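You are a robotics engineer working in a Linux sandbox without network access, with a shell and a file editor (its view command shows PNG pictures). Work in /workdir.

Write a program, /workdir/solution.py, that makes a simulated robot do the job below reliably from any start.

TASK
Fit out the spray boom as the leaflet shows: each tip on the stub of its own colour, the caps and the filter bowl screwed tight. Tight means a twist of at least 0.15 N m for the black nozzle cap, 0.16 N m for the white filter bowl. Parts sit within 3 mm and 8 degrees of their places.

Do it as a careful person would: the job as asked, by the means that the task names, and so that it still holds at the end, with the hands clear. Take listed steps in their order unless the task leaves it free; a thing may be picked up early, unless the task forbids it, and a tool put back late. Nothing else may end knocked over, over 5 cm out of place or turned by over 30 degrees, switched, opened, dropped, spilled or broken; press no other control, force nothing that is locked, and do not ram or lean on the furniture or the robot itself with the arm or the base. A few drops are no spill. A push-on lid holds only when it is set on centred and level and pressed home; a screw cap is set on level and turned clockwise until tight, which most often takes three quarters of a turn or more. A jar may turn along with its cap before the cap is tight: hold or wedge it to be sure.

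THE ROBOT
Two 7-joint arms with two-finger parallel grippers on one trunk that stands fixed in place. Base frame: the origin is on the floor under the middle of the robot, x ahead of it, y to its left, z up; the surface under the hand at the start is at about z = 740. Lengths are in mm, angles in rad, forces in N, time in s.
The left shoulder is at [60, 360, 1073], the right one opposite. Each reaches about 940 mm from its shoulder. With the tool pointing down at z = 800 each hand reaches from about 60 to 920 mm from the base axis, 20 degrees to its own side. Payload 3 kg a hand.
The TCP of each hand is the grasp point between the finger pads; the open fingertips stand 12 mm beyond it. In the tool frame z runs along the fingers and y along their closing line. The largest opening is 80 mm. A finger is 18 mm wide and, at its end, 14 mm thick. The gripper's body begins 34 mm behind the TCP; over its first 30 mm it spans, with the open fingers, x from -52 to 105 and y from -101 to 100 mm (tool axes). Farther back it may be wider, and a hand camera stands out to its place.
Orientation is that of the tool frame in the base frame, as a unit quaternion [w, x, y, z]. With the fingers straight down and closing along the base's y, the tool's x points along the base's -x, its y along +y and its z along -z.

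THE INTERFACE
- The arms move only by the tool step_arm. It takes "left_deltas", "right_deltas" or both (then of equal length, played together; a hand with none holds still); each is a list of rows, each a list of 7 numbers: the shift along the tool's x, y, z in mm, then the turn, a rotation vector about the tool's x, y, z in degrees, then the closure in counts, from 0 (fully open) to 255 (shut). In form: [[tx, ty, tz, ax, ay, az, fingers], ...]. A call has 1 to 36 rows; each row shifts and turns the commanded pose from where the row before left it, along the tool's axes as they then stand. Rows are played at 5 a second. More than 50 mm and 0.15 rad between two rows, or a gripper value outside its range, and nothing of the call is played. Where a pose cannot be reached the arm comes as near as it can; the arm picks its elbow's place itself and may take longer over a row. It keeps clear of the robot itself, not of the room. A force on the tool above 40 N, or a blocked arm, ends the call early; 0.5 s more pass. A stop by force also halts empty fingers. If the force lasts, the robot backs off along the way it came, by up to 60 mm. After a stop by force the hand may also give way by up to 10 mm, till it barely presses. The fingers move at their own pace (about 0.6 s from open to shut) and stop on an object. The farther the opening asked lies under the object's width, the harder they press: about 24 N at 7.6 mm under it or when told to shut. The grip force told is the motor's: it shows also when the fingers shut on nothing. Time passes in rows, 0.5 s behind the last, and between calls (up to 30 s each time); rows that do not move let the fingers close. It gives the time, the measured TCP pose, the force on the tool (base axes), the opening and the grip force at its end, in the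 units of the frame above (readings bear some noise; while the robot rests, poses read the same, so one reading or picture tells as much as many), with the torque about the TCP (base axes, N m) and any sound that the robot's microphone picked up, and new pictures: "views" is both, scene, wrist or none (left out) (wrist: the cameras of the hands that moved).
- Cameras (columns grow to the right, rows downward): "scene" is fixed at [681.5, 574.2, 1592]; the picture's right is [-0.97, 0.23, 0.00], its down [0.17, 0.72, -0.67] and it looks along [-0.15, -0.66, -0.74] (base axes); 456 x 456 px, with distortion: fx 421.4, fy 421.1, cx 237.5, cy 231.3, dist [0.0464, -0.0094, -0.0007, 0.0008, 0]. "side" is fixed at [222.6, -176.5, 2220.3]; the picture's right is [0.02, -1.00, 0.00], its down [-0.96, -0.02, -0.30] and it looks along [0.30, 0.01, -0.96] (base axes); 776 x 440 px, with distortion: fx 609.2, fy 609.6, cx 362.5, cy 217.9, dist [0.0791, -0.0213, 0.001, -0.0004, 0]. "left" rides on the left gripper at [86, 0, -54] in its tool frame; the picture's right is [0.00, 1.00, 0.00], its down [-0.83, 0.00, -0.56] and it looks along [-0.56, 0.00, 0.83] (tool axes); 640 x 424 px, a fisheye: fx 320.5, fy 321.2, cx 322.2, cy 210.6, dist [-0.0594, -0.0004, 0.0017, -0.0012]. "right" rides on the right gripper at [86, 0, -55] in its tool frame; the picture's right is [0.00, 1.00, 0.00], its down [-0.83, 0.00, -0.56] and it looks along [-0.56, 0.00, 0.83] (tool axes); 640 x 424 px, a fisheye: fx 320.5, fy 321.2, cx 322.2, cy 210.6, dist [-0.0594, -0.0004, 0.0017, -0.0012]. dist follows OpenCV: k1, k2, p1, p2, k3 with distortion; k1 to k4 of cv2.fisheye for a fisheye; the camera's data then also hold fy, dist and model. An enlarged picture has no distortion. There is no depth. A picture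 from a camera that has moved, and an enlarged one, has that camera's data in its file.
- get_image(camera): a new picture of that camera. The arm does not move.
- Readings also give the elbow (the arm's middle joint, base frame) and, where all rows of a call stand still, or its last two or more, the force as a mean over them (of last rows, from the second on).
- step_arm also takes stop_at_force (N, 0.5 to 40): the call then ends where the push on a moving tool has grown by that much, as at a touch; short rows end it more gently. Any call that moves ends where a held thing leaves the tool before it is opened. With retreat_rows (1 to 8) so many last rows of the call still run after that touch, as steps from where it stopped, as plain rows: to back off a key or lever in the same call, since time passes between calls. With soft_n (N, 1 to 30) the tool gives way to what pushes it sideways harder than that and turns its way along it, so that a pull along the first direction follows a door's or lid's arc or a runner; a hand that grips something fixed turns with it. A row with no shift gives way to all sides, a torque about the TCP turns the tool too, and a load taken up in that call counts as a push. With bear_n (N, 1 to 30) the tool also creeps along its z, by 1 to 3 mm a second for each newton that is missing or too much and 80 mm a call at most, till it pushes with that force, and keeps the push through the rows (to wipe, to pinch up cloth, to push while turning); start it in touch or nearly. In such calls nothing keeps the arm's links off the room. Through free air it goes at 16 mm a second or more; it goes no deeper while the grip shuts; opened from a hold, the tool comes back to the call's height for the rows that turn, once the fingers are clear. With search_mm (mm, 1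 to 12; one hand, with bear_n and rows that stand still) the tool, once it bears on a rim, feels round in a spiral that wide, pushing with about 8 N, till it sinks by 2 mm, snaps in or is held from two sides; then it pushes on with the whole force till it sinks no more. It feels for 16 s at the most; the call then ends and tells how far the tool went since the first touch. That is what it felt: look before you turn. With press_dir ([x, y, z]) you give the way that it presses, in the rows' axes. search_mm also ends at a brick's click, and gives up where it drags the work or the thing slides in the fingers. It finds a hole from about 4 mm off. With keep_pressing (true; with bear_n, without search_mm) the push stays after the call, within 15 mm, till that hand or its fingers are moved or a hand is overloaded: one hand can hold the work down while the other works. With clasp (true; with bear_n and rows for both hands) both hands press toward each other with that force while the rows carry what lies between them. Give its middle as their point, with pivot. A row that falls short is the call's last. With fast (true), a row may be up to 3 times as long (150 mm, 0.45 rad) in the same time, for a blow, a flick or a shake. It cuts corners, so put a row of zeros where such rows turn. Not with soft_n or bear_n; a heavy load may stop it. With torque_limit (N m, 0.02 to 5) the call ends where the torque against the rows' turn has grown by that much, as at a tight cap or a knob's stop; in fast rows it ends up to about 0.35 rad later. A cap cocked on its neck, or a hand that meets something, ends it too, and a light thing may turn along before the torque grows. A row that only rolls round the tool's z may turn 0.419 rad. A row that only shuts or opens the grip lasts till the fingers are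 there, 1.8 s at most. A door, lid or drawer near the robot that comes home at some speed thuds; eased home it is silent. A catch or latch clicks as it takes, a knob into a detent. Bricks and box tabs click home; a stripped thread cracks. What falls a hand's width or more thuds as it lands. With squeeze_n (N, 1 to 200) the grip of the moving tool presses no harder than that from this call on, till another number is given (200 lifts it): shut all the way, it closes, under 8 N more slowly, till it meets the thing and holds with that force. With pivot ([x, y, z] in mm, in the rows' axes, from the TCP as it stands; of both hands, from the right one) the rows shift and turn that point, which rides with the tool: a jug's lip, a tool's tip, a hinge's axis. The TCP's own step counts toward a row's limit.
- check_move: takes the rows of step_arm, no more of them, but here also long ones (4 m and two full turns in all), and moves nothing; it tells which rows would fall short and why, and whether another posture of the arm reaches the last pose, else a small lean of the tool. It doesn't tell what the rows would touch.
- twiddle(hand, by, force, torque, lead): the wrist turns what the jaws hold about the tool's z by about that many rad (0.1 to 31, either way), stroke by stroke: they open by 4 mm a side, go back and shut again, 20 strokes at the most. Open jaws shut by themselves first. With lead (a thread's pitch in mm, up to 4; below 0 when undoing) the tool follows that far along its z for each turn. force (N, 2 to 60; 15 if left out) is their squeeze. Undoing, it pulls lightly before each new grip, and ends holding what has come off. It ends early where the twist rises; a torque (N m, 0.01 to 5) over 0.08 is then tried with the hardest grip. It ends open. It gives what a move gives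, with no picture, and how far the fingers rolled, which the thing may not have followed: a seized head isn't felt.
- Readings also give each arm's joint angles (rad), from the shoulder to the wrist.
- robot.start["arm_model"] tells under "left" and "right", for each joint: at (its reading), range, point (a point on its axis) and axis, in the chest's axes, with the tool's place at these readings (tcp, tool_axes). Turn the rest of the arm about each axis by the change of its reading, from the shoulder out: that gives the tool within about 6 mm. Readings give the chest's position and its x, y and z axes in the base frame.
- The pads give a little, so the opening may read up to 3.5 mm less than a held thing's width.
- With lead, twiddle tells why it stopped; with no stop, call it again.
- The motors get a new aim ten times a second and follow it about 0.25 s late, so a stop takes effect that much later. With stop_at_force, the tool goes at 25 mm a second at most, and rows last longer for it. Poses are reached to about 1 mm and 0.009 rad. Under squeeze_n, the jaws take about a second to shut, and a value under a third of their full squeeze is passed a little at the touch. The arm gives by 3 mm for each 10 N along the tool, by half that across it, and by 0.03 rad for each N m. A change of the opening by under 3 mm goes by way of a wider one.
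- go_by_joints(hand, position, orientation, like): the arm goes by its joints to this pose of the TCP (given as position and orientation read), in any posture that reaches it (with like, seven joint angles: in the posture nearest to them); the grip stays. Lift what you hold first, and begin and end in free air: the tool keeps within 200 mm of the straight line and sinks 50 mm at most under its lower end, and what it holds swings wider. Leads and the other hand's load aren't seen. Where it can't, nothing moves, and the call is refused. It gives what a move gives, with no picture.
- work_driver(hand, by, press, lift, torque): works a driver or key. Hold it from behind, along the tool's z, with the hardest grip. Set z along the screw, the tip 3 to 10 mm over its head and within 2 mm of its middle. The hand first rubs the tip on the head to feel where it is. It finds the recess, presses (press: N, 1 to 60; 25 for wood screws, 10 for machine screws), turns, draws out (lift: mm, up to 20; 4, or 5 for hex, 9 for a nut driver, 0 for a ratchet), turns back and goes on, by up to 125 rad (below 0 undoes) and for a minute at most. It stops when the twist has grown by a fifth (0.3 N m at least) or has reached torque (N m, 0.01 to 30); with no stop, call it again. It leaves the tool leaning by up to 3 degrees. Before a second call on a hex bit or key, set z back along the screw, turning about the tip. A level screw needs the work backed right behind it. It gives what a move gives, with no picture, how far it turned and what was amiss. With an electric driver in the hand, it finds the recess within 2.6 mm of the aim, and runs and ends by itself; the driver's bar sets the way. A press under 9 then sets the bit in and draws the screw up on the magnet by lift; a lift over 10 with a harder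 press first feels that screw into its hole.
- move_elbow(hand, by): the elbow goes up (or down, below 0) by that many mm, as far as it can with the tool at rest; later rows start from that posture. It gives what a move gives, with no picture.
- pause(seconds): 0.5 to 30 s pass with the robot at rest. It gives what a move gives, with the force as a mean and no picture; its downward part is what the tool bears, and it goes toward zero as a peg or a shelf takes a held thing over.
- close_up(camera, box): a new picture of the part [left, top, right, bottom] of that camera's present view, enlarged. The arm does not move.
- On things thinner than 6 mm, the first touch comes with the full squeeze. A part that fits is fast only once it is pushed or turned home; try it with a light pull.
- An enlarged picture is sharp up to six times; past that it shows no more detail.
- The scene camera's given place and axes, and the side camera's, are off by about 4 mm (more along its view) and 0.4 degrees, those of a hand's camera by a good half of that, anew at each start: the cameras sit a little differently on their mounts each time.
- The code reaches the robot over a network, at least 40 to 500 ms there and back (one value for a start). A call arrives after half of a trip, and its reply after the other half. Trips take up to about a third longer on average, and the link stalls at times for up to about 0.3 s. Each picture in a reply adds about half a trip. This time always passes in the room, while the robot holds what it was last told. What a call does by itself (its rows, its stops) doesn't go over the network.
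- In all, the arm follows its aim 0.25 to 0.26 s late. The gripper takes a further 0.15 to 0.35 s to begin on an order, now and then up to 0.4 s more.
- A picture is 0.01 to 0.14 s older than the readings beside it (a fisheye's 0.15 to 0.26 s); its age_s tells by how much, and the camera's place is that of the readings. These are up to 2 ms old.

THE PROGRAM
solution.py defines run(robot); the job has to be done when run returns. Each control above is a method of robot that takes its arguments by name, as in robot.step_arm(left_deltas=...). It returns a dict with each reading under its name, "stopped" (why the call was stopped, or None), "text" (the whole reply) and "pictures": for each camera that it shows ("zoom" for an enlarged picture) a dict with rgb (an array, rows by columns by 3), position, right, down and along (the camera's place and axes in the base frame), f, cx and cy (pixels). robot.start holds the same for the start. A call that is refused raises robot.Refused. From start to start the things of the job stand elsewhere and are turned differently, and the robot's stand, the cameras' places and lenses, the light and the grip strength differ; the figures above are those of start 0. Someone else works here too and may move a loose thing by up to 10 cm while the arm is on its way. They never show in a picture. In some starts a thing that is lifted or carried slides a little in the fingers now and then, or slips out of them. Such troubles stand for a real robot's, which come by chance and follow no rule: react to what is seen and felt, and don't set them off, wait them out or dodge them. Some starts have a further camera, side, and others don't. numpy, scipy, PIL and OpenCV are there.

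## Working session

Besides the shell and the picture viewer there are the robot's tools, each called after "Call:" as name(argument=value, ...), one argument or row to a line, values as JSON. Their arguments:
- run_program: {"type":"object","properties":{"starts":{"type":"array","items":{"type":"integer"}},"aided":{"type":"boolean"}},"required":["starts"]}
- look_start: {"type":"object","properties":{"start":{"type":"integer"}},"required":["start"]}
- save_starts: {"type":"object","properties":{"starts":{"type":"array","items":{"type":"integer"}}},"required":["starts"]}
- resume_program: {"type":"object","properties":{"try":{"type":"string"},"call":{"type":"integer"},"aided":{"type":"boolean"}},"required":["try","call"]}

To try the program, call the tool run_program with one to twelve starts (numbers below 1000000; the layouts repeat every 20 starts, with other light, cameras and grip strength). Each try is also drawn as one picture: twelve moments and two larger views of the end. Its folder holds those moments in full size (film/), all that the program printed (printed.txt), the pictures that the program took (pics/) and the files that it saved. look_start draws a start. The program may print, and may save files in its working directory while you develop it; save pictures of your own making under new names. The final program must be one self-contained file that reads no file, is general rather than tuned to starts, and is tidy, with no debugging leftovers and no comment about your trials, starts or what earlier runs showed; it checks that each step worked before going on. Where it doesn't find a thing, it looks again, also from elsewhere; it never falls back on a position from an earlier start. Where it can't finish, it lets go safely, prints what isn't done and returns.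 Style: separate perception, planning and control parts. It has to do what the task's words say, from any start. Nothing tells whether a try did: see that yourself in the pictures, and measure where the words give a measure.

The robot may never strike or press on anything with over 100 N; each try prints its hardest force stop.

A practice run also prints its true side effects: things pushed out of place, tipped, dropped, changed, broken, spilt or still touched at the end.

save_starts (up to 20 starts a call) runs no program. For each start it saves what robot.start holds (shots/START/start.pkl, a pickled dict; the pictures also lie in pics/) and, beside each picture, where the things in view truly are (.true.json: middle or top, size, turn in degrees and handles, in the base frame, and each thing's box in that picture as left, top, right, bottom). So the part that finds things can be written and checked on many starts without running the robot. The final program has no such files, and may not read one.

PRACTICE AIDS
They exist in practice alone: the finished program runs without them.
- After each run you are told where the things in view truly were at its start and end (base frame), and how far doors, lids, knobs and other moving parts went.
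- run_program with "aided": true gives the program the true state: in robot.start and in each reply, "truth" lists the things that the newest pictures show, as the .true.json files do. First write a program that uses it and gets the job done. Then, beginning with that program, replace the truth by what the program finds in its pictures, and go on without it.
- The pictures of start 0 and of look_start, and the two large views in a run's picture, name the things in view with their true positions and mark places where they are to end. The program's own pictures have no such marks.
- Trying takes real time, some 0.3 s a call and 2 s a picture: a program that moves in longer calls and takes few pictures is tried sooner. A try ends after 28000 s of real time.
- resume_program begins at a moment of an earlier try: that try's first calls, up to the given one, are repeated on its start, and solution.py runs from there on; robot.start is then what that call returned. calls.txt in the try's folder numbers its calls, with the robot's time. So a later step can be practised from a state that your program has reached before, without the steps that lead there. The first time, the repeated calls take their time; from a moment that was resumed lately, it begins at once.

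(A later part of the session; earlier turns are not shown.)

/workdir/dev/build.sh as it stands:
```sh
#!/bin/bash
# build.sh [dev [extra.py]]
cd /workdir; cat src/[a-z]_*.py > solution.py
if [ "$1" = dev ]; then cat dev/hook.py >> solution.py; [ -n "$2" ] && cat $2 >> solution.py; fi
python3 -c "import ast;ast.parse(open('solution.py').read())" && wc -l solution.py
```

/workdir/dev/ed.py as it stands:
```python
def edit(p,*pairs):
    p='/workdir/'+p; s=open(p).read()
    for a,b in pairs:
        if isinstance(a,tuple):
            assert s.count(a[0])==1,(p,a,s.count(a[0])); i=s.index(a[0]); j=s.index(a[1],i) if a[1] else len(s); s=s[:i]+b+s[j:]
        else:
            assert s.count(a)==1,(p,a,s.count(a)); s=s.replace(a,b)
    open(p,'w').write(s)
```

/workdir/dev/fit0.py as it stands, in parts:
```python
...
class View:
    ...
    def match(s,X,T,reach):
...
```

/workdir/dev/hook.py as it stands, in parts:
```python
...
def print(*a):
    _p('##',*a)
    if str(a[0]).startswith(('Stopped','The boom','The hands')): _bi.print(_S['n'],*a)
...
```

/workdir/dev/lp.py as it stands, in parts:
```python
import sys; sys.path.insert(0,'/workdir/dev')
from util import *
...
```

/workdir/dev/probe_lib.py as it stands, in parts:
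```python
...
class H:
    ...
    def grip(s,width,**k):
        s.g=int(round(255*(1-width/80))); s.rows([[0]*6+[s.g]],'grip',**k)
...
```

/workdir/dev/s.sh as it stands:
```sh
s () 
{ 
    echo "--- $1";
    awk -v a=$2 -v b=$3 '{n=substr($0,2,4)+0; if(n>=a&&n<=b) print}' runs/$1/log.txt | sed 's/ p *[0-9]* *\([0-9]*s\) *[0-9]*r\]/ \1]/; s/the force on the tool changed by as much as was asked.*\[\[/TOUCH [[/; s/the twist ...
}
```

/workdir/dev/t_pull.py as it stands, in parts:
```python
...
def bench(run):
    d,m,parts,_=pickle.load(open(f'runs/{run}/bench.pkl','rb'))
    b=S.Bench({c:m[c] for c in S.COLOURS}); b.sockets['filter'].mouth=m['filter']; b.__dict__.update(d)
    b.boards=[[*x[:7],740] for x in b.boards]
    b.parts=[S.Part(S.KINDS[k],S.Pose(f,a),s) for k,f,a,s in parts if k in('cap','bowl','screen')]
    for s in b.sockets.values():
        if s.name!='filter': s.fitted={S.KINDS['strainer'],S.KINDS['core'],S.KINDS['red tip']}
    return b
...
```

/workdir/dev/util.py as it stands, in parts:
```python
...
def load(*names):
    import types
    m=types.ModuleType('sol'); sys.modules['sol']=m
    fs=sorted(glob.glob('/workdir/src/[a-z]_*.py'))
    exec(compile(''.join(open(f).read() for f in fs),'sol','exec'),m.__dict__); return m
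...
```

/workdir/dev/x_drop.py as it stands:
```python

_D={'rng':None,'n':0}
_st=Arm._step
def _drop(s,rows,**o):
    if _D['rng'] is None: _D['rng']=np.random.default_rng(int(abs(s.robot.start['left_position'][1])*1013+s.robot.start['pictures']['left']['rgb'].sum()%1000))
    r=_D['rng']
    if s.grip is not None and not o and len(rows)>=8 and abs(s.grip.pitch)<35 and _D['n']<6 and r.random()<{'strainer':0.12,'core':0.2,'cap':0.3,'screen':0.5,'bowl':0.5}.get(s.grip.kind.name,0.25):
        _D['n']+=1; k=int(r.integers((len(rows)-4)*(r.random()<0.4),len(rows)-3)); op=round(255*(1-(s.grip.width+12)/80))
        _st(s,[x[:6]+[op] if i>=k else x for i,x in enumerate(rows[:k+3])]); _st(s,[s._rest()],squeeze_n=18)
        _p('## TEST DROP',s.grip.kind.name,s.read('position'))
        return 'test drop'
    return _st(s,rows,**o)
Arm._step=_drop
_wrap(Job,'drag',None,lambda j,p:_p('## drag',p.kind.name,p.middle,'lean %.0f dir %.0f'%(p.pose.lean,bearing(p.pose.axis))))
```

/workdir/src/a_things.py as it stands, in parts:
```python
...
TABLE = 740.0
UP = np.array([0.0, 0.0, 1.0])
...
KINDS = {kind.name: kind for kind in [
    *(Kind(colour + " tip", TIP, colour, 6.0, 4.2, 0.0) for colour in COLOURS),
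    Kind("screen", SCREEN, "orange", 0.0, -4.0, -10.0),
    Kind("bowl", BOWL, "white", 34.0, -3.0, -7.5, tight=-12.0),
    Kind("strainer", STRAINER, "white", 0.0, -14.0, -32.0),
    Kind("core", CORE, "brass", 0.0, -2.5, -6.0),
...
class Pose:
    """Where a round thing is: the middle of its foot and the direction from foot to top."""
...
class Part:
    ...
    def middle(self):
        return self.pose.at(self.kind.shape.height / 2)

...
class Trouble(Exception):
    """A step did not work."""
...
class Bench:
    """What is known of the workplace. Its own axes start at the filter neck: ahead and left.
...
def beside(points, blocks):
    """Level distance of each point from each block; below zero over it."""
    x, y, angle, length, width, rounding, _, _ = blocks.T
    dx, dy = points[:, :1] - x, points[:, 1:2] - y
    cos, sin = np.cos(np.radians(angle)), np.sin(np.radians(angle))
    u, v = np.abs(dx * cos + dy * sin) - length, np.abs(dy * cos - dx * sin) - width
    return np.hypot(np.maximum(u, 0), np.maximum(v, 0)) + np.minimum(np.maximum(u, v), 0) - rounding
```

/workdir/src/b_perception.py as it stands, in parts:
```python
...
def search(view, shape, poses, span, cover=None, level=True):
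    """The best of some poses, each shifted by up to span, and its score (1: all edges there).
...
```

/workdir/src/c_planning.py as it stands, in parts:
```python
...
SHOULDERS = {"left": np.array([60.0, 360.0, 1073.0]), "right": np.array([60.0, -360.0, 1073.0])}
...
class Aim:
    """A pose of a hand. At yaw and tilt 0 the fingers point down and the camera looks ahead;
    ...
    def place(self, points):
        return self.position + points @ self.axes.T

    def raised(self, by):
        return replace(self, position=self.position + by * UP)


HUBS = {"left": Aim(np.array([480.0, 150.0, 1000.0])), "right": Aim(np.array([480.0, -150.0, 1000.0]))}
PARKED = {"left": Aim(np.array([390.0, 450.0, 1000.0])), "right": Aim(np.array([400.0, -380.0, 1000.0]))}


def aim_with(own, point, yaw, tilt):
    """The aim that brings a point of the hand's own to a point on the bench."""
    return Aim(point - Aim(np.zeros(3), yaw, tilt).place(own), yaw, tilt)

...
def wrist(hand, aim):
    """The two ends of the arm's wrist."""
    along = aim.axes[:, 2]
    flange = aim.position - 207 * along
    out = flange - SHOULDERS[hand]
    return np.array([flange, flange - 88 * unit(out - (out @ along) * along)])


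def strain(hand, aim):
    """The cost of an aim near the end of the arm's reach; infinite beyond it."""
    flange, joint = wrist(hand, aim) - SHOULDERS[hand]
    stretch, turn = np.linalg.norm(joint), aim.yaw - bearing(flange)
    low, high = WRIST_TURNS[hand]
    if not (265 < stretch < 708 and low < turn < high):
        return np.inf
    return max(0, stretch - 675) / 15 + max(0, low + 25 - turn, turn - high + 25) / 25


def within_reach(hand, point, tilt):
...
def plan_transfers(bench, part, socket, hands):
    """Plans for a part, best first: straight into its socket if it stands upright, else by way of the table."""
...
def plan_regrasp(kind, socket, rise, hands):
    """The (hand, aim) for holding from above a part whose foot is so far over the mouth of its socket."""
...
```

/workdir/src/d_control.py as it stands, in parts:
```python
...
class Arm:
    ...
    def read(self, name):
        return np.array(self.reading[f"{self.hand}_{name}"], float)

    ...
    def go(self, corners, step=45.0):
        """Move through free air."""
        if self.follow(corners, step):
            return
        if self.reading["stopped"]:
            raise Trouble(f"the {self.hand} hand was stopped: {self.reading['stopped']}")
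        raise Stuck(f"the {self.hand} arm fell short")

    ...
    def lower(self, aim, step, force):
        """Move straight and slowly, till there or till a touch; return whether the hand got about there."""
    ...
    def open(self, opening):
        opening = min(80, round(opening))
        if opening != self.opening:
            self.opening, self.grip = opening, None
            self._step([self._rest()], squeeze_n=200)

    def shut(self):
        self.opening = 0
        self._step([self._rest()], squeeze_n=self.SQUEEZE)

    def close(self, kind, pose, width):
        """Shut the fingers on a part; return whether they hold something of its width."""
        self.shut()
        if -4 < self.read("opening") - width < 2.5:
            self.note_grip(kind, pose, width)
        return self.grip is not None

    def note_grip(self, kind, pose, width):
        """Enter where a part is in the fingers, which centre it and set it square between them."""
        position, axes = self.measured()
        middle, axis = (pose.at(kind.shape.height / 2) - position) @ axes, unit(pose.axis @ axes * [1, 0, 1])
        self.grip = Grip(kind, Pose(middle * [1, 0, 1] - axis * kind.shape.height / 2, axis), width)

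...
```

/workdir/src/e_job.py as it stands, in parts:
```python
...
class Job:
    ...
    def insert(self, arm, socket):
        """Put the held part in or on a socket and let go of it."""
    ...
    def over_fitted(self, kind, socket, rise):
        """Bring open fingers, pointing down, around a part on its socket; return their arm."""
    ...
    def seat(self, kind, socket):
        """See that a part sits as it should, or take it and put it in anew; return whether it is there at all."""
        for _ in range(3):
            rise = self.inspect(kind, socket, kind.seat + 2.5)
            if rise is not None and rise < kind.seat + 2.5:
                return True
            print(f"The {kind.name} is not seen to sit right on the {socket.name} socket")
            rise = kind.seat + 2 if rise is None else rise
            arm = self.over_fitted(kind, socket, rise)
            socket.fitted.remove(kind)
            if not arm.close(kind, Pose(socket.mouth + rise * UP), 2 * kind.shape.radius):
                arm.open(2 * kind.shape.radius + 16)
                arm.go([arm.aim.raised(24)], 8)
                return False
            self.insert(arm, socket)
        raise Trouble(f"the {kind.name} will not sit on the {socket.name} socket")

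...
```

```bash
cd /workdir; cat > dev/t_apart.py <<'E'
import re,glob,numpy as np,collections
P={'left':np.array([390,450,1000.]),'right':np.array([400,-380,1000.])}
rows=[]
for f in sorted(glob.glob('runs/0[23]*/moves.txt')):
    for l in open(f):
        m=re.match(r'(\d+) (\w+) (left|right) (\d+) \[([^\]]*)\]',l)
        if not m: continue
        h=m[3]; p=np.array([float(x) for x in m[5].replace(',',' ').split()])
        o=P['left' if h=='right' else 'right']
        d=np.hypot(*(p-o)[:2])
        if d<270: rows.append((f.split('/')[1],int(m[1]),h,d,p))
print(len(rows))
by=collections.defaultdict(list)
for r in rows: by[r[0],r[2]].append(r)
for k,v in by.items():
    m=min(v,key=lambda r:r[3]); hi=[r for r in v if r[4][2]>840]
    mh=min(hi,key=lambda r:r[3]) if hi else None
    print(k,len(v),m[1],round(m[3]),m[4].round(),'| high',(mh[1],round(mh[3]),mh[4].round()) if mh else '')
E
python3 dev/t_apart.py | tail -70; grep -l "other arm" runs/*/log.txt | tr '\n' ' '
```

```text
290
('022_start8', 'left') 3 71 225 [ 583. -249.  865.] | high (71, 225, array([ 583., -249.,  865.]))
('023_start15', 'left') 17 336 242 [ 488. -155.  822.] | high (417, 253, array([ 411., -127.,  942.]))
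('023_start17', 'left') 25 705 193 [ 532. -239.  848.] | high (705, 193, array([ 532., -239.,  848.]))
('023_start2', 'right') 7 166 235 [450. 223. 795.] | high 
('023_start4', 'left') 5 311 252 [ 599. -225.  855.] | high (311, 252, array([ 599., -225.,  855.]))
('023_start5', 'left') 5 290 225 [ 599. -275.  853.] | high (290, 225, array([ 599., -275.,  853.]))
('023_start8', 'left') 3 66 224 [ 582. -250.  864.] | high (66, 224, array([ 582., -250.,  864.]))
('026_start28', 'left') 3 63 215 [ 577. -259.  861.] | high (63, 215, array([ 577., -259.,  861.]))
('026_start29', 'left') 6 369 252 [ 598. -224.  854.] | high (369, 252, array([ 598., -224.,  854.]))
('030_start61', 'right') 12 148 181 [423. 272. 812.] | high (547, 258, array([510., 221., 999.]))
('030_start61', 'left') 7 561 252 [ 599. -225.  851.] | high (561, 252, array([ 599., -225.,  851.]))
('030_start64', 'left') 17 407 253 [ 599. -225.  840.] | high (423, 253, array([ 598., -223.,  854.]))
('030_start65', 'left') 1 393 249 [ 567. -195. 1000.] | high (393, 249, array([ 567., -195., 1000.]))
('030_start68', 'left') 3 63 208 [ 571. -262.  861.] | high (63, 208, array([ 571., -262.,  861.]))
('030_start69', 'left') 6 371 253 [ 600. -226.  854.] | high (371, 253, array([ 600., -226.,  854.]))
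('030_start71', 'right') 37 323 223 [463. 239. 778.] | high (336, 247, array([434., 207., 998.]))
('031_start48', 'left') 3 63 211 [ 565. -248.  886.] | high (63, 211, array([ 565., -248.,  886.]))
('031_start74', 'left') 8 249 131 [ 414. -250.  769.] | high (256, 169, array([ 373., -213.,  997.]))
('031_start77', 'left') 10 260 254 [ 437. -129.  794.] | high (262, 254, array([ 439., -129.,  959.]))
('031_start77', 'right') 26 481 225 [482. 245. 778.] | high (521, 269, array([472., 194., 942.]))
('032_start61', 'right') 7 154 181 [425. 272. 771.] | high 
('032_start71', 'left') 10 380 90 [ 445. -302.  759.] | high (387, 191, array([ 405., -189.,  994.]))
('032_start71', 'right') 20 581 222 [464. 240. 803.] | high 
('032_start73', 'left') 4 256 258 [ 462. -130.  998.] | high (256, 258, array([ 462., -130.,  998.]))
('032_start77', 'left') 37 1040 192 [ 530. -239.  848.] | high (1040, 192, array([ 530., -239.,  848.]))
('032_start79', 'left') 8 222 251 [ 597. -225.  866.] | high (222, 251, array([ 597., -225.,  866.]))
runs/031_start74/log.txt runs/032_start71/log.txt 
```

```bash
cd /workdir; . dev/s.sh; s 032_start77 795 835 | cut -c1-230; awk '$1>=810 && $1<=820' runs/032_start77/moves.txt | cut -c1-420; grep "other arm" runs/031_start74/log.txt | cut -c1-250
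```

```text
--- 032_start77
[ 796 1419s] ## unwound right [ 480.3 -149.8  999.8] yaw -0 tilt -0 [ 0.43 -0.14  0.03  2.43  0.    0.85  0.46]
[ 799 1422s]   looked around [ 601.8 -225.   869.3] known 5
[ 802 1429s]   fitted cap blue rise 99.0 score 0.00 ERR [ 1.04 -3.56 -2.07] tilt 21
[ 805 1434s]   fitted cap blue rise 99.0 score 0.00 ERR [ 1.04 -3.56 -2.07] tilt 21
[ 808 1440s]   fitted cap blue rise 99.0 score 0.00 ERR [ 1.04 -3.56 -2.07] tilt 21
[ 808 1440s] ## The cap is not seen to sit right on the blue socket
[ 815 1454s]    stop step_arm stopped in row 2 (right hand): the force on the tool passed its limit at 40 N (the readings are from after the [[-0.2, -0.2, 0.2], [0.8, 0.1, -0.2]]
[ 815 1454s] ## Trouble: the right hand was stopped: stopped in row 2 (right hand): the force on the tool passed its limit at 40 N (the readings are from after the stop); the commanded pose is now the
[ 815 1454s]   unwinding [ 598.  -225.4  836.2] yaw 14 tilt 1 [ 0.24  0.41  0.01  2.2  -0.01  0.55  0.  ]
[ 816 1455s]    stop step_arm stopped in row 4 (right hand): the held thing left the tool; the commanded pose is now the measured one [[0.5, 0.3, 0.0], [-0.6, -0.3, 0.6]]
[ 816 1455s] ## Trouble: the right hand does not get up
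[ 816 1455s]   unwinding [ 598.  -223.1  872.1] yaw 14 tilt 0 [ 0.23  0.33  0.01  2.2  -0.    0.62  0.  ]
[ 817 1458s] ## Trouble: the cap has left the fingers
[ 817 1458s]   unwinding [ 598.2 -222.8  949.1] yaw 14 tilt 0 [0.23 0.18 0.02 2.17 0.   0.79 0.  ]
[ 820 1462s] ## unwound right [ 480.2 -149.7  999.9] yaw -0 tilt 0 [ 0.41 -0.14  0.05  2.43  0.01  0.85  0.45]
[ 824 1467s]   looked around [ 598.5 -222.2  948.5] known 5
[ 828 1474s]   fitted cap blue rise -5.6 score 1.00 ERR [0.04 0.44 0.37] tilt 0
[ 831 1477s]   fitted cap blue rise -5.4 score 1.00 ERR [0.04 0.44 0.49] tilt 0
810 step_arm right 14 [599.3, -224.8, 857.5] [0.236, 0.36, 0.01, 2.201, 0.0, 0.583, -0.003] [243.8, -313.2, 1340.2] 46.8 [-0.02, 0.02, -0.01] 
811 step_arm right 7 [599.2, -224.9, 832.1] [0.241, 0.415, 0.005, 2.199, -0.01, 0.527, 0.009] [253.2, -308.6, 1329.0] 46.8 [0.02, -0.03, -0.01] 
812 step_arm right 2 [599.2, -224.9, 832.2] [0.241, 0.415, 0.005, 2.199, -0.01, 0.527, 0.009] [253.2, -308.6, 1329.0] 46.8 [0.03, -0.03, -0.04] 
813 step_arm right 2 [599.7, -224.6, 831.8] [0.234, 0.417, 0.01, 2.194, -0.002, 0.534, -0.002] [256.6, -310.4, 1329.3] 46.8 [0.01, 0.0, -0.04] 
814 step_arm right 1 [599.5, -224.9, 831.3] [0.232, 0.419, 0.012, 2.192, 0.002, 0.534, -0.005] [256.6, -310.4, 1329.3] 31.4 [0.1, 0.03, 0.01] 
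815 step_arm right 7 [598.0, -225.4, 836.2] [0.236, 0.405, 0.009, 2.196, -0.005, 0.552, 0.0] [255.7, -314.6, 1332.0] 30.9 [0.01, 0.04, 0.0] stopped in row 2 (right hand): the force on the tool passed its limit at 40 N (the readings are from after the stop); the commanded pose is now the measured one
816 step_arm right 9 [598.0, -223.1, 872.1] [0.234, 0.326, 0.014, 2.201, -0.002, 0.618, 0.002] [237.8, -314.8, 1344.5] 14.4 [0.02, -0.03, 0.02] stopped in row 4 (right hand): the held thing left the tool; the commanded pose is now the measured one
817 step_arm right 7 [598.5, -222.2, 948.5] [0.232, 0.183, 0.017, 2.173, 0.0, 0.791, 0.003] [194.7, -326.3, 1367.5] 0.0 [0.03, -0.01, -0.02] 
818 step_arm right 2 [597.9, -223.0, 948.4] [0.232, 0.18, 0.017, 2.176, 0.0, 0.789, 0.003] [194.7, -326.3, 1367.5] 0.0 [0.0, -0.01, 0.02] 
819 step_arm right 5 [480.8, -148.9, 1000.5] [0.339, -0.136, 0.124, 2.421, 0.026, 0.859, 0.199] [93.6, -337.7, 1397.7] 0.0 [0.02, -0.01, -0.02] 
820 go_by_joints right 0 [480.2, -149.7, 999.9] [0.41, -0.138, 0.052, 2.426, 0.014, 0.855, 0.452] [89.1, -344.2, 1396.3] 0.0 [-0.02, -0.03, -0.03] 
[ 232 p 59    318s   354r]    short left hand would fall short: row 6, 7 (row 6: the arm would meet the other arm; short by 82.0 mm and 0.157 rad; no clear posture reaches the last pose from here; it does with the tool turned by [0.087, -0.227, -0.08
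[ 233 p 59    318s   355r]    short left hand would fall short: row 6, 7 (row 6: the arm would meet the other arm; short by 82.0 mm and 0.157 rad; no clear posture reaches the last pose from here; it does with the tool turned by [0.087, -0.227, -0.08
[ 234 p 59    318s   356r]    short left hand would fall short: row 6, 7 (row 6: the arm would meet the other arm; short by 82.0 mm and 0.157 rad; no clear posture reaches the last pose from here; it does with the tool turned by [0.087, -0.227, -0.08
[ 253 p 61    358s   386r]    short left hand would fall short: row 2, 3, 4 (row 2: the arm would meet the other arm; short by 23.0 mm and 0.14 rad; no clear posture reaches the last pose from here; it does with the tool turned by [-0.262, 0.0, 0.0] 
[ 254 p 61    358s   386r]    short left hand would fall short: row 3, 4 (row 3: the arm would meet the other arm; short by 85.0 mm and 0.332 rad; no clear posture reaches the last pose from here; it does with the tool turned by [-0.244, 0.087, 0.0] 
```

```bash
cd /workdir; tail -32 runs/032_start71/log.txt | cut -c1-220; grep -n "TEST DROP" runs/032_start71/log.txt
```

```text
[ 943 p169   1593s  1573r]   let go at [599.78 -81.63 810.51] lean 0.0 F [1.4 0.3 0. ] op 30.8
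[ 949 p170   1598s  1579r]   fitted cap yellow rise -5.4 score 1.00 
[ 956 p170   1662s  1620r]   twist right 12 (12.008, False) [600.  -81.4 854.8] yaw 27 tilt 0
[ 966 p170   1716s  1663r]    stop twiddle the twist at the wrist rose to the torque asked for [[0.2, -0.1, -0.1], [0.5, 0.2, -1.0]]
[ 967 p170   1719s  1664r]   twist right 12 (7.627, True) [600.  -81.5 852.6] yaw 27 tilt 0
[ 970 p171   1721s  1668r]   fitted cap yellow rise -10.4 score 1.00 
[ 970 p171   1721s  1668r] ## Fitted: cap on the yellow socket
[ 976 p173   1729s  1677r] sight True left screen [666.35 319.07 762.  ] lean 0 dir 0 score 0.80 ERR [0.35 0.07 0.  ] tilt 0 known 2
[ 977 p173   1729s  1677r]   plan left direct pick [666.4 319.1 781.4] yaw 0 tilt 0 op 36 place [ 599.8 -159.7  832.4] yaw -15 tilt 0
[ 988 p173   1745s  1686r]   picked op 20.9 grip [ 0.93  0.   42.1 ] pitch 0.1 elbow [ 299.8  329.7 1290.6]
[ 990 p173   1750s  1690r] ## TEST DROP screen [ 596.3 -160.9  903.3]
[ 990 p173   1750s  1690r] ## Trouble: the screen has left the fingers
[ 990 p173   1750s  1690r]   unwinding [ 596.3 -160.9  903.3] yaw -15 tilt 0 [ 0.71  0.81  0.09  1.28 -0.08  1.05  0.55]
[ 995 p173   1759s  1695r] ## unwound left [ 479.9  149.7 1000.6] yaw -0 tilt -0 [ 0.43 -0.14  0.04  2.43  0.01  0.85  0.46]
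[ 999 p174   1763s  1701r]   looked around [ 596.3 -160.9  903.3] known 1
[1002 p175   1766s  1705r]   fitted screen filter rise 99.0 score 0.00 
[1005 p176   1770s  1709r]   fitted screen filter rise 99.0 score 0.00 
[1008 p177   1775s  1714r]   fitted screen filter rise 99.0 score 0.00 
[1008 p177   1775s  1714r] ## The screen is not seen to sit right on the filter socket
[1015 p177   1786s  1720r] ## Looking for: screen
[1085 p195   1859s  1809r] survey wall -622.0 leaf (array([ 874.23, -121.41,  744.  ]), array([ 1. , -0.1,  0. ]), 210.0) boards [[502.0, 173.0, 9.0, 58.0, 98.0, 0.0, 760.0, 740.0], [576.0, -506.0, 0.0, 28.0, 100.0, 0.0,
[1085 p195   1859s  1809r]      bowl [ 725.5 -165.   765. ] 0 0.72
[1085 p195   1859s  1809r] ## Looking for: screen
[1155 p213   1950s  1906r] survey wall -622.0 leaf (array([ 865.81, -164.42,  744.  ]), array([ 1.  , -0.04,  0.  ]), 210.0) boards [[504.0, 175.0, 9.0, 57.0, 97.0, 0.0, 760.0, 740.0], [576.0, -505.0, 0.0, 28.0, 101.0, 0
[1155 p213   1950s  1906r]      bowl [ 725.6 -165.4  765. ] 0 0.73
[1155 p213   1950s  1906r] ## Looking for: screen
[1223 p231   2041s  2005r] survey wall -622.0 leaf (array([ 872.69, -128.42,  744.  ]), array([ 1.  , -0.09,  0.  ]), 210.0) boards [[502.0, 175.0, 9.0, 57.0, 98.0, 0.0, 760.0, 740.0], [575.0, -505.0, 89.0, 101.0, 28.0, 
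[1223 p231   2041s  2005r]      bowl [ 725.2 -164.9  765. ] 0 0.69
[1223 p231   2041s  2005r] ## Stopped: not found: screen
[1225 p231   2059s  2012r] ## Not done: screen on the filter socket
[1225 p231   2059s  2012r] ## Not done: bowl on the filter socket
[1225 p231   2059s  2012r] end
42:[ 208 p 54    289s   389r] ## TEST DROP strainer [599.1   4.7 961.7]
123:[ 500 p109    697s   792r] ## TEST DROP strainer [408.4 -21.  963. ]
256:[ 990 p173   1750s  1690r] ## TEST DROP screen [ 596.3 -160.9  903.3]
```

```bash
cd /workdir; cp -r src src_bak_032; python3 - <<'E'
import sys; sys.path.insert(0,'/workdir/dev')
from ed import edit
edit('src/c_planning.py',
('''"right": Aim(np.array([400.0, -380.0, 1000.0]))}
''','''"right": Aim(np.array([400.0, -380.0, 1000.0]))}
# For each hand, the block round the other one's parking place out of which its bulk and wrist must stay.
SHUNNED = {hand: np.array([[*PARKED[other].position[:2], 0, 0, 62, 120, np.inf, TABLE]])
           for hand, other in (("left", "right"), ("right", "left"))}
BULK = np.array([[0, -62, -75], [0, 62, -75], [50, 0, -70]])
'''),
('''    """The cost of an aim near the end of the arm's reach; infinite beyond it."""
    flange, joint = wrist(hand, aim) - SHOULDERS[hand]
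''','''    """The cost of an aim near the end of the arm's reach; infinite beyond it, and too near the other hand."""
    ends = wrist(hand, aim)
    flange, joint = ends - SHOULDERS[hand]
'''),
('''    if not (265 < stretch < 708 and low < turn < high):
        return np.inf
''','''    if not (265 < stretch < 708 and low < turn < high):
        return np.inf
    if beside(np.vstack([aim.place(BULK), ends]), SHUNNED[hand]).min() < 0:
        return np.inf
'''))
edit('src/d_control.py',
('''    def close(self, kind, pose, width):
        """Shut the fingers on a part; return whether they hold something of its width."""
        self.shut()
        if -4 < self.read("opening") - width < 2.5:
            self.note_grip(kind, pose, width)
''','''    def close(self, kind, pose, width, wider=2.5):
        """Shut the fingers on a part; return whether they hold something of its width, or so much wider."""
        self.shut()
        if -4 < self.read("opening") - width < wider:
            self.note_grip(kind, pose, width)
'''))
edit('src/e_job.py',
(('''            arm = self.over_fitted(kind, socket, rise)
            socket.fitted.remove(kind)''','''        raise Trouble(f"the {kind.name} will not sit'''),
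'''            arm, width = self.over_fitted(kind, socket, rise), 2 * kind.shape.radius
            there = arm.close(kind, Pose(socket.mouth + rise * UP), width, wider=kind.shape.height)
            if there and arm.lower(arm.aim.raised(20), 3, 10):
                socket.fitted.remove(kind)
                if arm.read("opening") > width + 2.5:
                    raise Trouble(f"the {kind.name} is askew in the fingers")
                self.insert(arm, socket)
                continue
            arm.open(width + 16)
            arm.go([arm.aim.raised(24)], 8)
            if not there:
                socket.fitted.remove(kind)
                return False
'''))
E
sed -n '/def seat/,/def tighten/p' src/e_job.py; ls dev; cat dev/t_cov.py
```

```text
    def seat(self, kind, socket):
        """See that a part sits as it should, or take it and put it in anew; return whether it is there at all."""
        for _ in range(3):
            rise = self.inspect(kind, socket, kind.seat + 2.5)
            if rise is not None and rise < kind.seat + 2.5:
                return True
            print(f"The {kind.name} is not seen to sit right on the {socket.name} socket")
            rise = kind.seat + 2 if rise is None else rise
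            arm, width = self.over_fitted(kind, socket, rise), 2 * kind.shape.radius
            there = arm.close(kind, Pose(socket.mouth + rise * UP), width, wider=kind.shape.height)
            if there and arm.lower(arm.aim.raised(20), 3, 10):
                socket.fitted.remove(kind)
                if arm.read("opening") > width + 2.5:
                    raise Trouble(f"the {kind.name} is askew in the fingers")
                self.insert(arm, socket)
                continue
            arm.open(width + 16)
            arm.go([arm.aim.raised(24)], 8)
            if not there:
                socket.fitted.remove(kind)
                return False
        raise Trouble(f"the {kind.name} will not sit on the {socket.name} socket")

    def tighten(self, kind, socket):
all.png
ba0.py
baL.npy
baL.png
baR.npy
baR.png
base.py
boomfit.py
build.sh
cache0.pkl
cache10.pkl
cache13.pkl
cache15.pkl
cache17.pkl
cache6.pkl
cache7.pkl
cal0.pkl
colstat.py
ed.py
elbow.py
fit0.py
grip.py
grip2.py
hook.py
hough.py
hough2.py
leaf.py
lp.py
m.png
m2.png
m_cap.png
m_core.png
mont.py
mosaic.py
probe_lib.py
resume.py
s.sh
shapefit.py
stats.py
stats.txt
summ.py
t17.py
t_41.py
t_apart.py
t_bowl.py
t_col.py
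t_cov.py
t_fit.py
t_fit2.py
t_fit3.py
t_fit4.py
t_held.py
t_held2.py
t_held3.py
t_inv.py
t_low.py
t_map.py
t_mem.py
t_neg.py
t_note.py
t_plan.py
t_pull.py
t_survey.py
util.py
x1.py
x_drift.py
x_drop.py
x_low.py
import sys; sys.path.insert(0,'dev')
sys.argv,args=sys.argv[:1],sys.argv[1:]
from t_map import *
rng=np.random.default_rng(int(args[1])); T=time.time(); from collections import Counter
C=Counter()
while time.time()-T<float(args[2]):
    if args[0]=='up':
        k=S.KINDS[rng.choice(['strainer','blue tip','blue tip','cap','screen','bowl'])]; lean=0
    else:
        k=S.KINDS[rng.choice(['strainer','blue tip','core','core','cap'])]; lean=rng.choice([k.shape.lying[0]]*2+[0 if k.name!='strainer' else 180])
    a,l=rng.uniform(-50,65)*(1+k.shape.radius/60),rng.uniform(-225,225); m=b.place(a,l); fl=b.floor_at(m)
    if args[0]=='up' and fl>740: continue
    di=rng.uniform(0,360)
    for s in b.sockets.values():
        if s.name!='filter': s.fitted={S.KINDS[n] for n in {'strainer':[],'core':['core'],'blue tip':['red tip'],'cap':['red tip','cap']}.get(k.name,['red tip','cap'])}
    r=status(S.Part(k,S.resting(k.shape,m,fl,lean,di)))
    if r!=' ': C[k.name,r]+=1
    if r=='X': print(k.name,round(a),round(l),fl,lean,round(di),flush=True)
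print(sorted(C.items()))
```

```bash
cd /workdir; python3 - <<'E'
import sys; sys.path.insert(0,'/workdir/dev')
from ed import edit
edit('src/d_control.py',
('''            self.note_grip(kind, pose, width)
        return self.grip is not None''','''            self.note_grip(kind, pose, max(width, float(self.read("opening"))))
        return self.grip is not None'''))
edit('src/e_job.py',('''if arm.read("opening") > width + 2.5:''','''if arm.grip.width > width + 2.5:'''))
E
dev/build.sh; cat dev/t_map.py | head -40; ls runs/*/bench.pkl | sed 's/.*start\([0-9]*\).*/\1/' | awk '{print $1%20}' | sort -n | uniq -c | tr '\n' ' '
```

```text
2001 solution.py
import sys; sys.path.insert(0,'dev')
from util import *
S=load()
b=S.Bench({c:np.array([600.,y,816]) for c,y in zip(S.COLOURS,(105,18.5,-138.5,-225))})
b.__dict__.update(pickle.load(open('/tmp/b41.pkl','rb'))); b.boards=[[*x[:7],740] for x in b.boards]; b.parts=[]
for s in b.sockets.values():
    if s.name!='filter': s.fitted={S.KINDS['strainer'],S.KINDS['core']}
hands={'left':(0,0),'right':(0,1)}
def status(p):
    b.parts=[p]; B=np.array(b.floors()+b.boom()); blk=S.block_of(p)
    hit=B[(B[:,6]>p.floor+1)&(B[:,7]<blk[6]-1)]
    if S.beside(np.vstack([S.corners_of(blk,-0.5),p.middle]),hit).min()<0: return ' '
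    if next(S.plan_transfers(b,p,b.sockets['blue'],hands),None): return '.'
    if next(S.plan_pulls(b,p,hands),None): return 'p'
    if next(S.plan_drags(b,p,hands),None): return 'd'
    return 'X'
if __name__=='__main__':
  if len(sys.argv)==1:
    for x in (586.6,589,593):
        p=S.Part(S.KINDS['core'],S.resting(S.CORE,[x,140,0],740)); b.parts=[p]
        t=time.time(); print(next(S.plan_pulls(b,p,hands),None),time.time()-t)
        t=time.time(); print(next(S.plan_drags(b,p,hands),None),time.time()-t)
  else:
    k=S.KINDS[sys.argv[1]]; lean,di=float(sys.argv[2]),float(sys.argv[3])
    for x in (570,578,584,592,600,608,616,622,630):
        row=''
        for y in np.arange(-60,165,9):
            m=np.array([x,y,0.]); row+=status(S.Part(k,S.resting(k.shape,m,b.floor_at(m),lean,di)))
        print(x,row,flush=True)
      3 0       5 1       3 2       3 3       2 4       3 5       1 6       1 7       4 8       3 9       1 10       4 11       2 12       5 13       4 14       3 15       3 16       5 17       3 18       2 19 
```

```bash
cd /workdir; cat > dev/t_shun.py <<'E'
import sys; sys.path.insert(0,'dev')
from util import *
import glob,re
S=load()
files={}
for f in sorted(glob.glob('runs/*/bench.pkl')): files[int(re.search(r'start(\d+)',f)[1])%20]=f
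hands={'left':(0,0),'right':(0,1)}
keep={h:v.copy() for h,v in S.SHUNNED.items()}
for n in sorted(files):
    d,m,parts,_=pickle.load(open(files[n],'rb'))
    b=S.Bench({c:m[c] for c in S.COLOURS}); b.__dict__.update(d); b.boards=[[*x[:7],740] for x in b.boards]
    b.sockets['filter'].mouth=m['filter']
    b.parts=[S.Part(S.KINDS[k],S.Pose(f,a),s) for k,f,a,s in parts]
    out=[]
    for p in b.parts:
        socks=[p.kind.name.split()[0]] if 'tip' in p.kind.name else ['filter'] if p.kind.name in('screen','bowl') else ['blue','green']
        for so in socks:
            r=[]
            for rad in (-1000,120):
                for h in keep: S.SHUNNED[h][0,5]=rad
                pl=next(S.plan_transfers(b,p,b.sockets[so],hands),None)
                r.append(None if pl is None else (pl.hand,pl.direct))
            if r[0]!=r[1] or r[0] is None: out.append((p.kind.name,p.middle[:2].round().tolist(),so,r))
    reg=[S.plan_regrasp(S.KINDS['cap'],s,-6,hands)[0][0] for s in b.sockets.values()]
    print(n,len(b.parts),m['green'][:2].round(),m['blue'][:2].round(),''.join(reg),out,flush=True)
E
timeout 570 python3 dev/t_shun.py
```

```text
0 18 [650.  56.] [ 650. -275.] llrrl []
1 13 [600. 105.] [ 600. -225.] lllrl []
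2 18 [648. 103.] [ 651. -224.] llrrl []
3 6 [700. 105.] [ 700. -225.] llrrl []
4 18 [600. 105.] [ 600. -224.] lllrl []
5 11 [600.  55.] [ 600. -275.] llrrl []
6 18 [650.   5.] [ 650. -325.] llrrr []
7 18 [650. 105.] [ 650. -225.] llrrl []
8 18 [600. -95.] [ 600. -425.] llrrr [('green tip', [584.0, -456.0], 'green', [None, None]), ('strainer', [495.0, -274.0], 'green', [('left', True), ('right', True)])]
9 4 [600. 105.] [ 600. -225.] lllrl []
10 18 [700. -45.] [ 700. -375.] lrrrr []
11 1 [600.   5.] [ 600. -324.] llrrl []
12 6 [650.  55.] [ 650. -275.] llrrl []
13 12 [700. 105.] [ 700. -225.] llrrl []
14 18 [600. 105.] [ 600. -225.] lllrl [('core', [468.0, 287.0], 'blue', [('right', True), ('left', True)])]
15 18 [600. 205.] [ 600. -125.] lllll []
16 17 [650.  55.] [ 650. -275.] llrrl []
17 10 [600. 105.] [ 600. -225.] lllrl [('blue tip', [622.0, -235.0], 'blue', [None, None])]
18 1 [650.  55.] [ 650. -275.] llrrl []
19 11 [600. 105.] [ 600. -225.] lllrl []
```

```bash
cd /workdir; cat dev/resume.py; for n in 61 73 76 79; do echo == $n; grep -n -e "TEST DROP" -e "not seen" -e "Stopped" runs/032_start$n/log.txt | cut -c1-140; done
```

```text
def _restore(robot,d,upto):
    import re
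    n=int(re.findall(r'start(\d+)',d)[0])
    st=_pk.load(open(f'/workdir/shots/{n%20}/start.pkl','rb'))
    post={h:st[h+'_joint angles'] for h in SHOULDERS}
    robot.start=dict(robot.start); robot.start['pictures']=st['pictures']
    job=Job(robot)
    B,M,P,C=_pk.load(open(f'/workdir/runs/{d}/bench.pkl','rb'))
    b=job.bench=Bench({k:v for k,v in M.items() if k!='filter'}); b.sockets['filter'].mouth=M['filter']; b.__dict__.update(B)
    b.parts=[Part(KINDS[n],Pose(f,a),s) for n,f,a,s in P]
    for h,a in job.arms.items(): a.mount,a.tint=C[h]; a.posture=list(map(float,post[h]))
    for l in open(f'/workdir/runs/{d}/log.txt'):
        if not l.startswith('[') or int(l[1:5])>upto: continue
        t=l[l.index(']')+1:].strip()
        m=re.match(r'## Fitted: (.*) on the (\w+)',t)
        if m: b.sockets[m.group(2)].fitted.add(KINDS[m.group(1)]); job.todo.remove(m.groups())
        if t.startswith('sight'): job.active=t.split()[2]
        if t.startswith('plan'): last=np.array(re.search(r'pick \[(.*?)\]',t).group(1).split(),float)
        if t.startswith('picked'): b.parts=[p for p in b.parts if np.linalg.norm((p.middle-last)[:2])>18]
    b.parts=[p for p in b.parts if job.loose(p.kind.name)]
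    return job
== 61
24:[ 132 p 44    200s   306r] ## TEST DROP strainer [ 601.8 -224.3  864.8]
56:[ 234 p 61    349s   449r] ## TEST DROP core [599.7 105.3 849.8]
64:[ 249 p 65    369s   472r] ## The core is not seen to sit right on the green socket
110:[ 429 p119    613s   762r] ## Stopped: not found: core
== 73
31:[ 163 p 48    255s   364r] ## TEST DROP strainer [697.7 106.1 863.9]
39:[ 188 p 51    296s   400r] ## TEST DROP strainer [700.6 104.3 891. ]
108:[ 435 p 87    706s   782r] ## TEST DROP core [699.   16.7 850.4]
116:[ 451 p 91    728s   805r] ## The core is not seen to sit right on the yellow socket
159:[ 638 p145    989s  1097r] ## Stopped: not found: core
== 76
32:[ 156 p 48    255s   333r] ## The strainer is not seen to sit right on the blue socket
58:[ 248 p 68    414s   480r] ## TEST DROP strainer [650.2 -32.3 862.6]
66:[ 266 p 72    440s   504r] ## The strainer is not seen to sit right on the yellow socket
124:[ 464 p126    735s   846r] ## Stopped: not found: strainer
== 79
54:[ 251 p 60    347s   428r] ## TEST DROP core [609.7 295.2 824.8]
76:[ 325 p 71    446s   523r] ## TEST DROP core [ 599.2 -137.1  850.2]
84:[ 341 p 75    469s   547r] ## The core is not seen to sit right on the red socket
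124:[ 530 p129    699s   845r] ## Stopped: not found: core
```

```bash
cd /workdir; sed -i 's/fitted.add(/fitted.append(/' dev/resume.py; dev/build.sh dev dev/x_drop.py
```

```text
2076 solution.py
```

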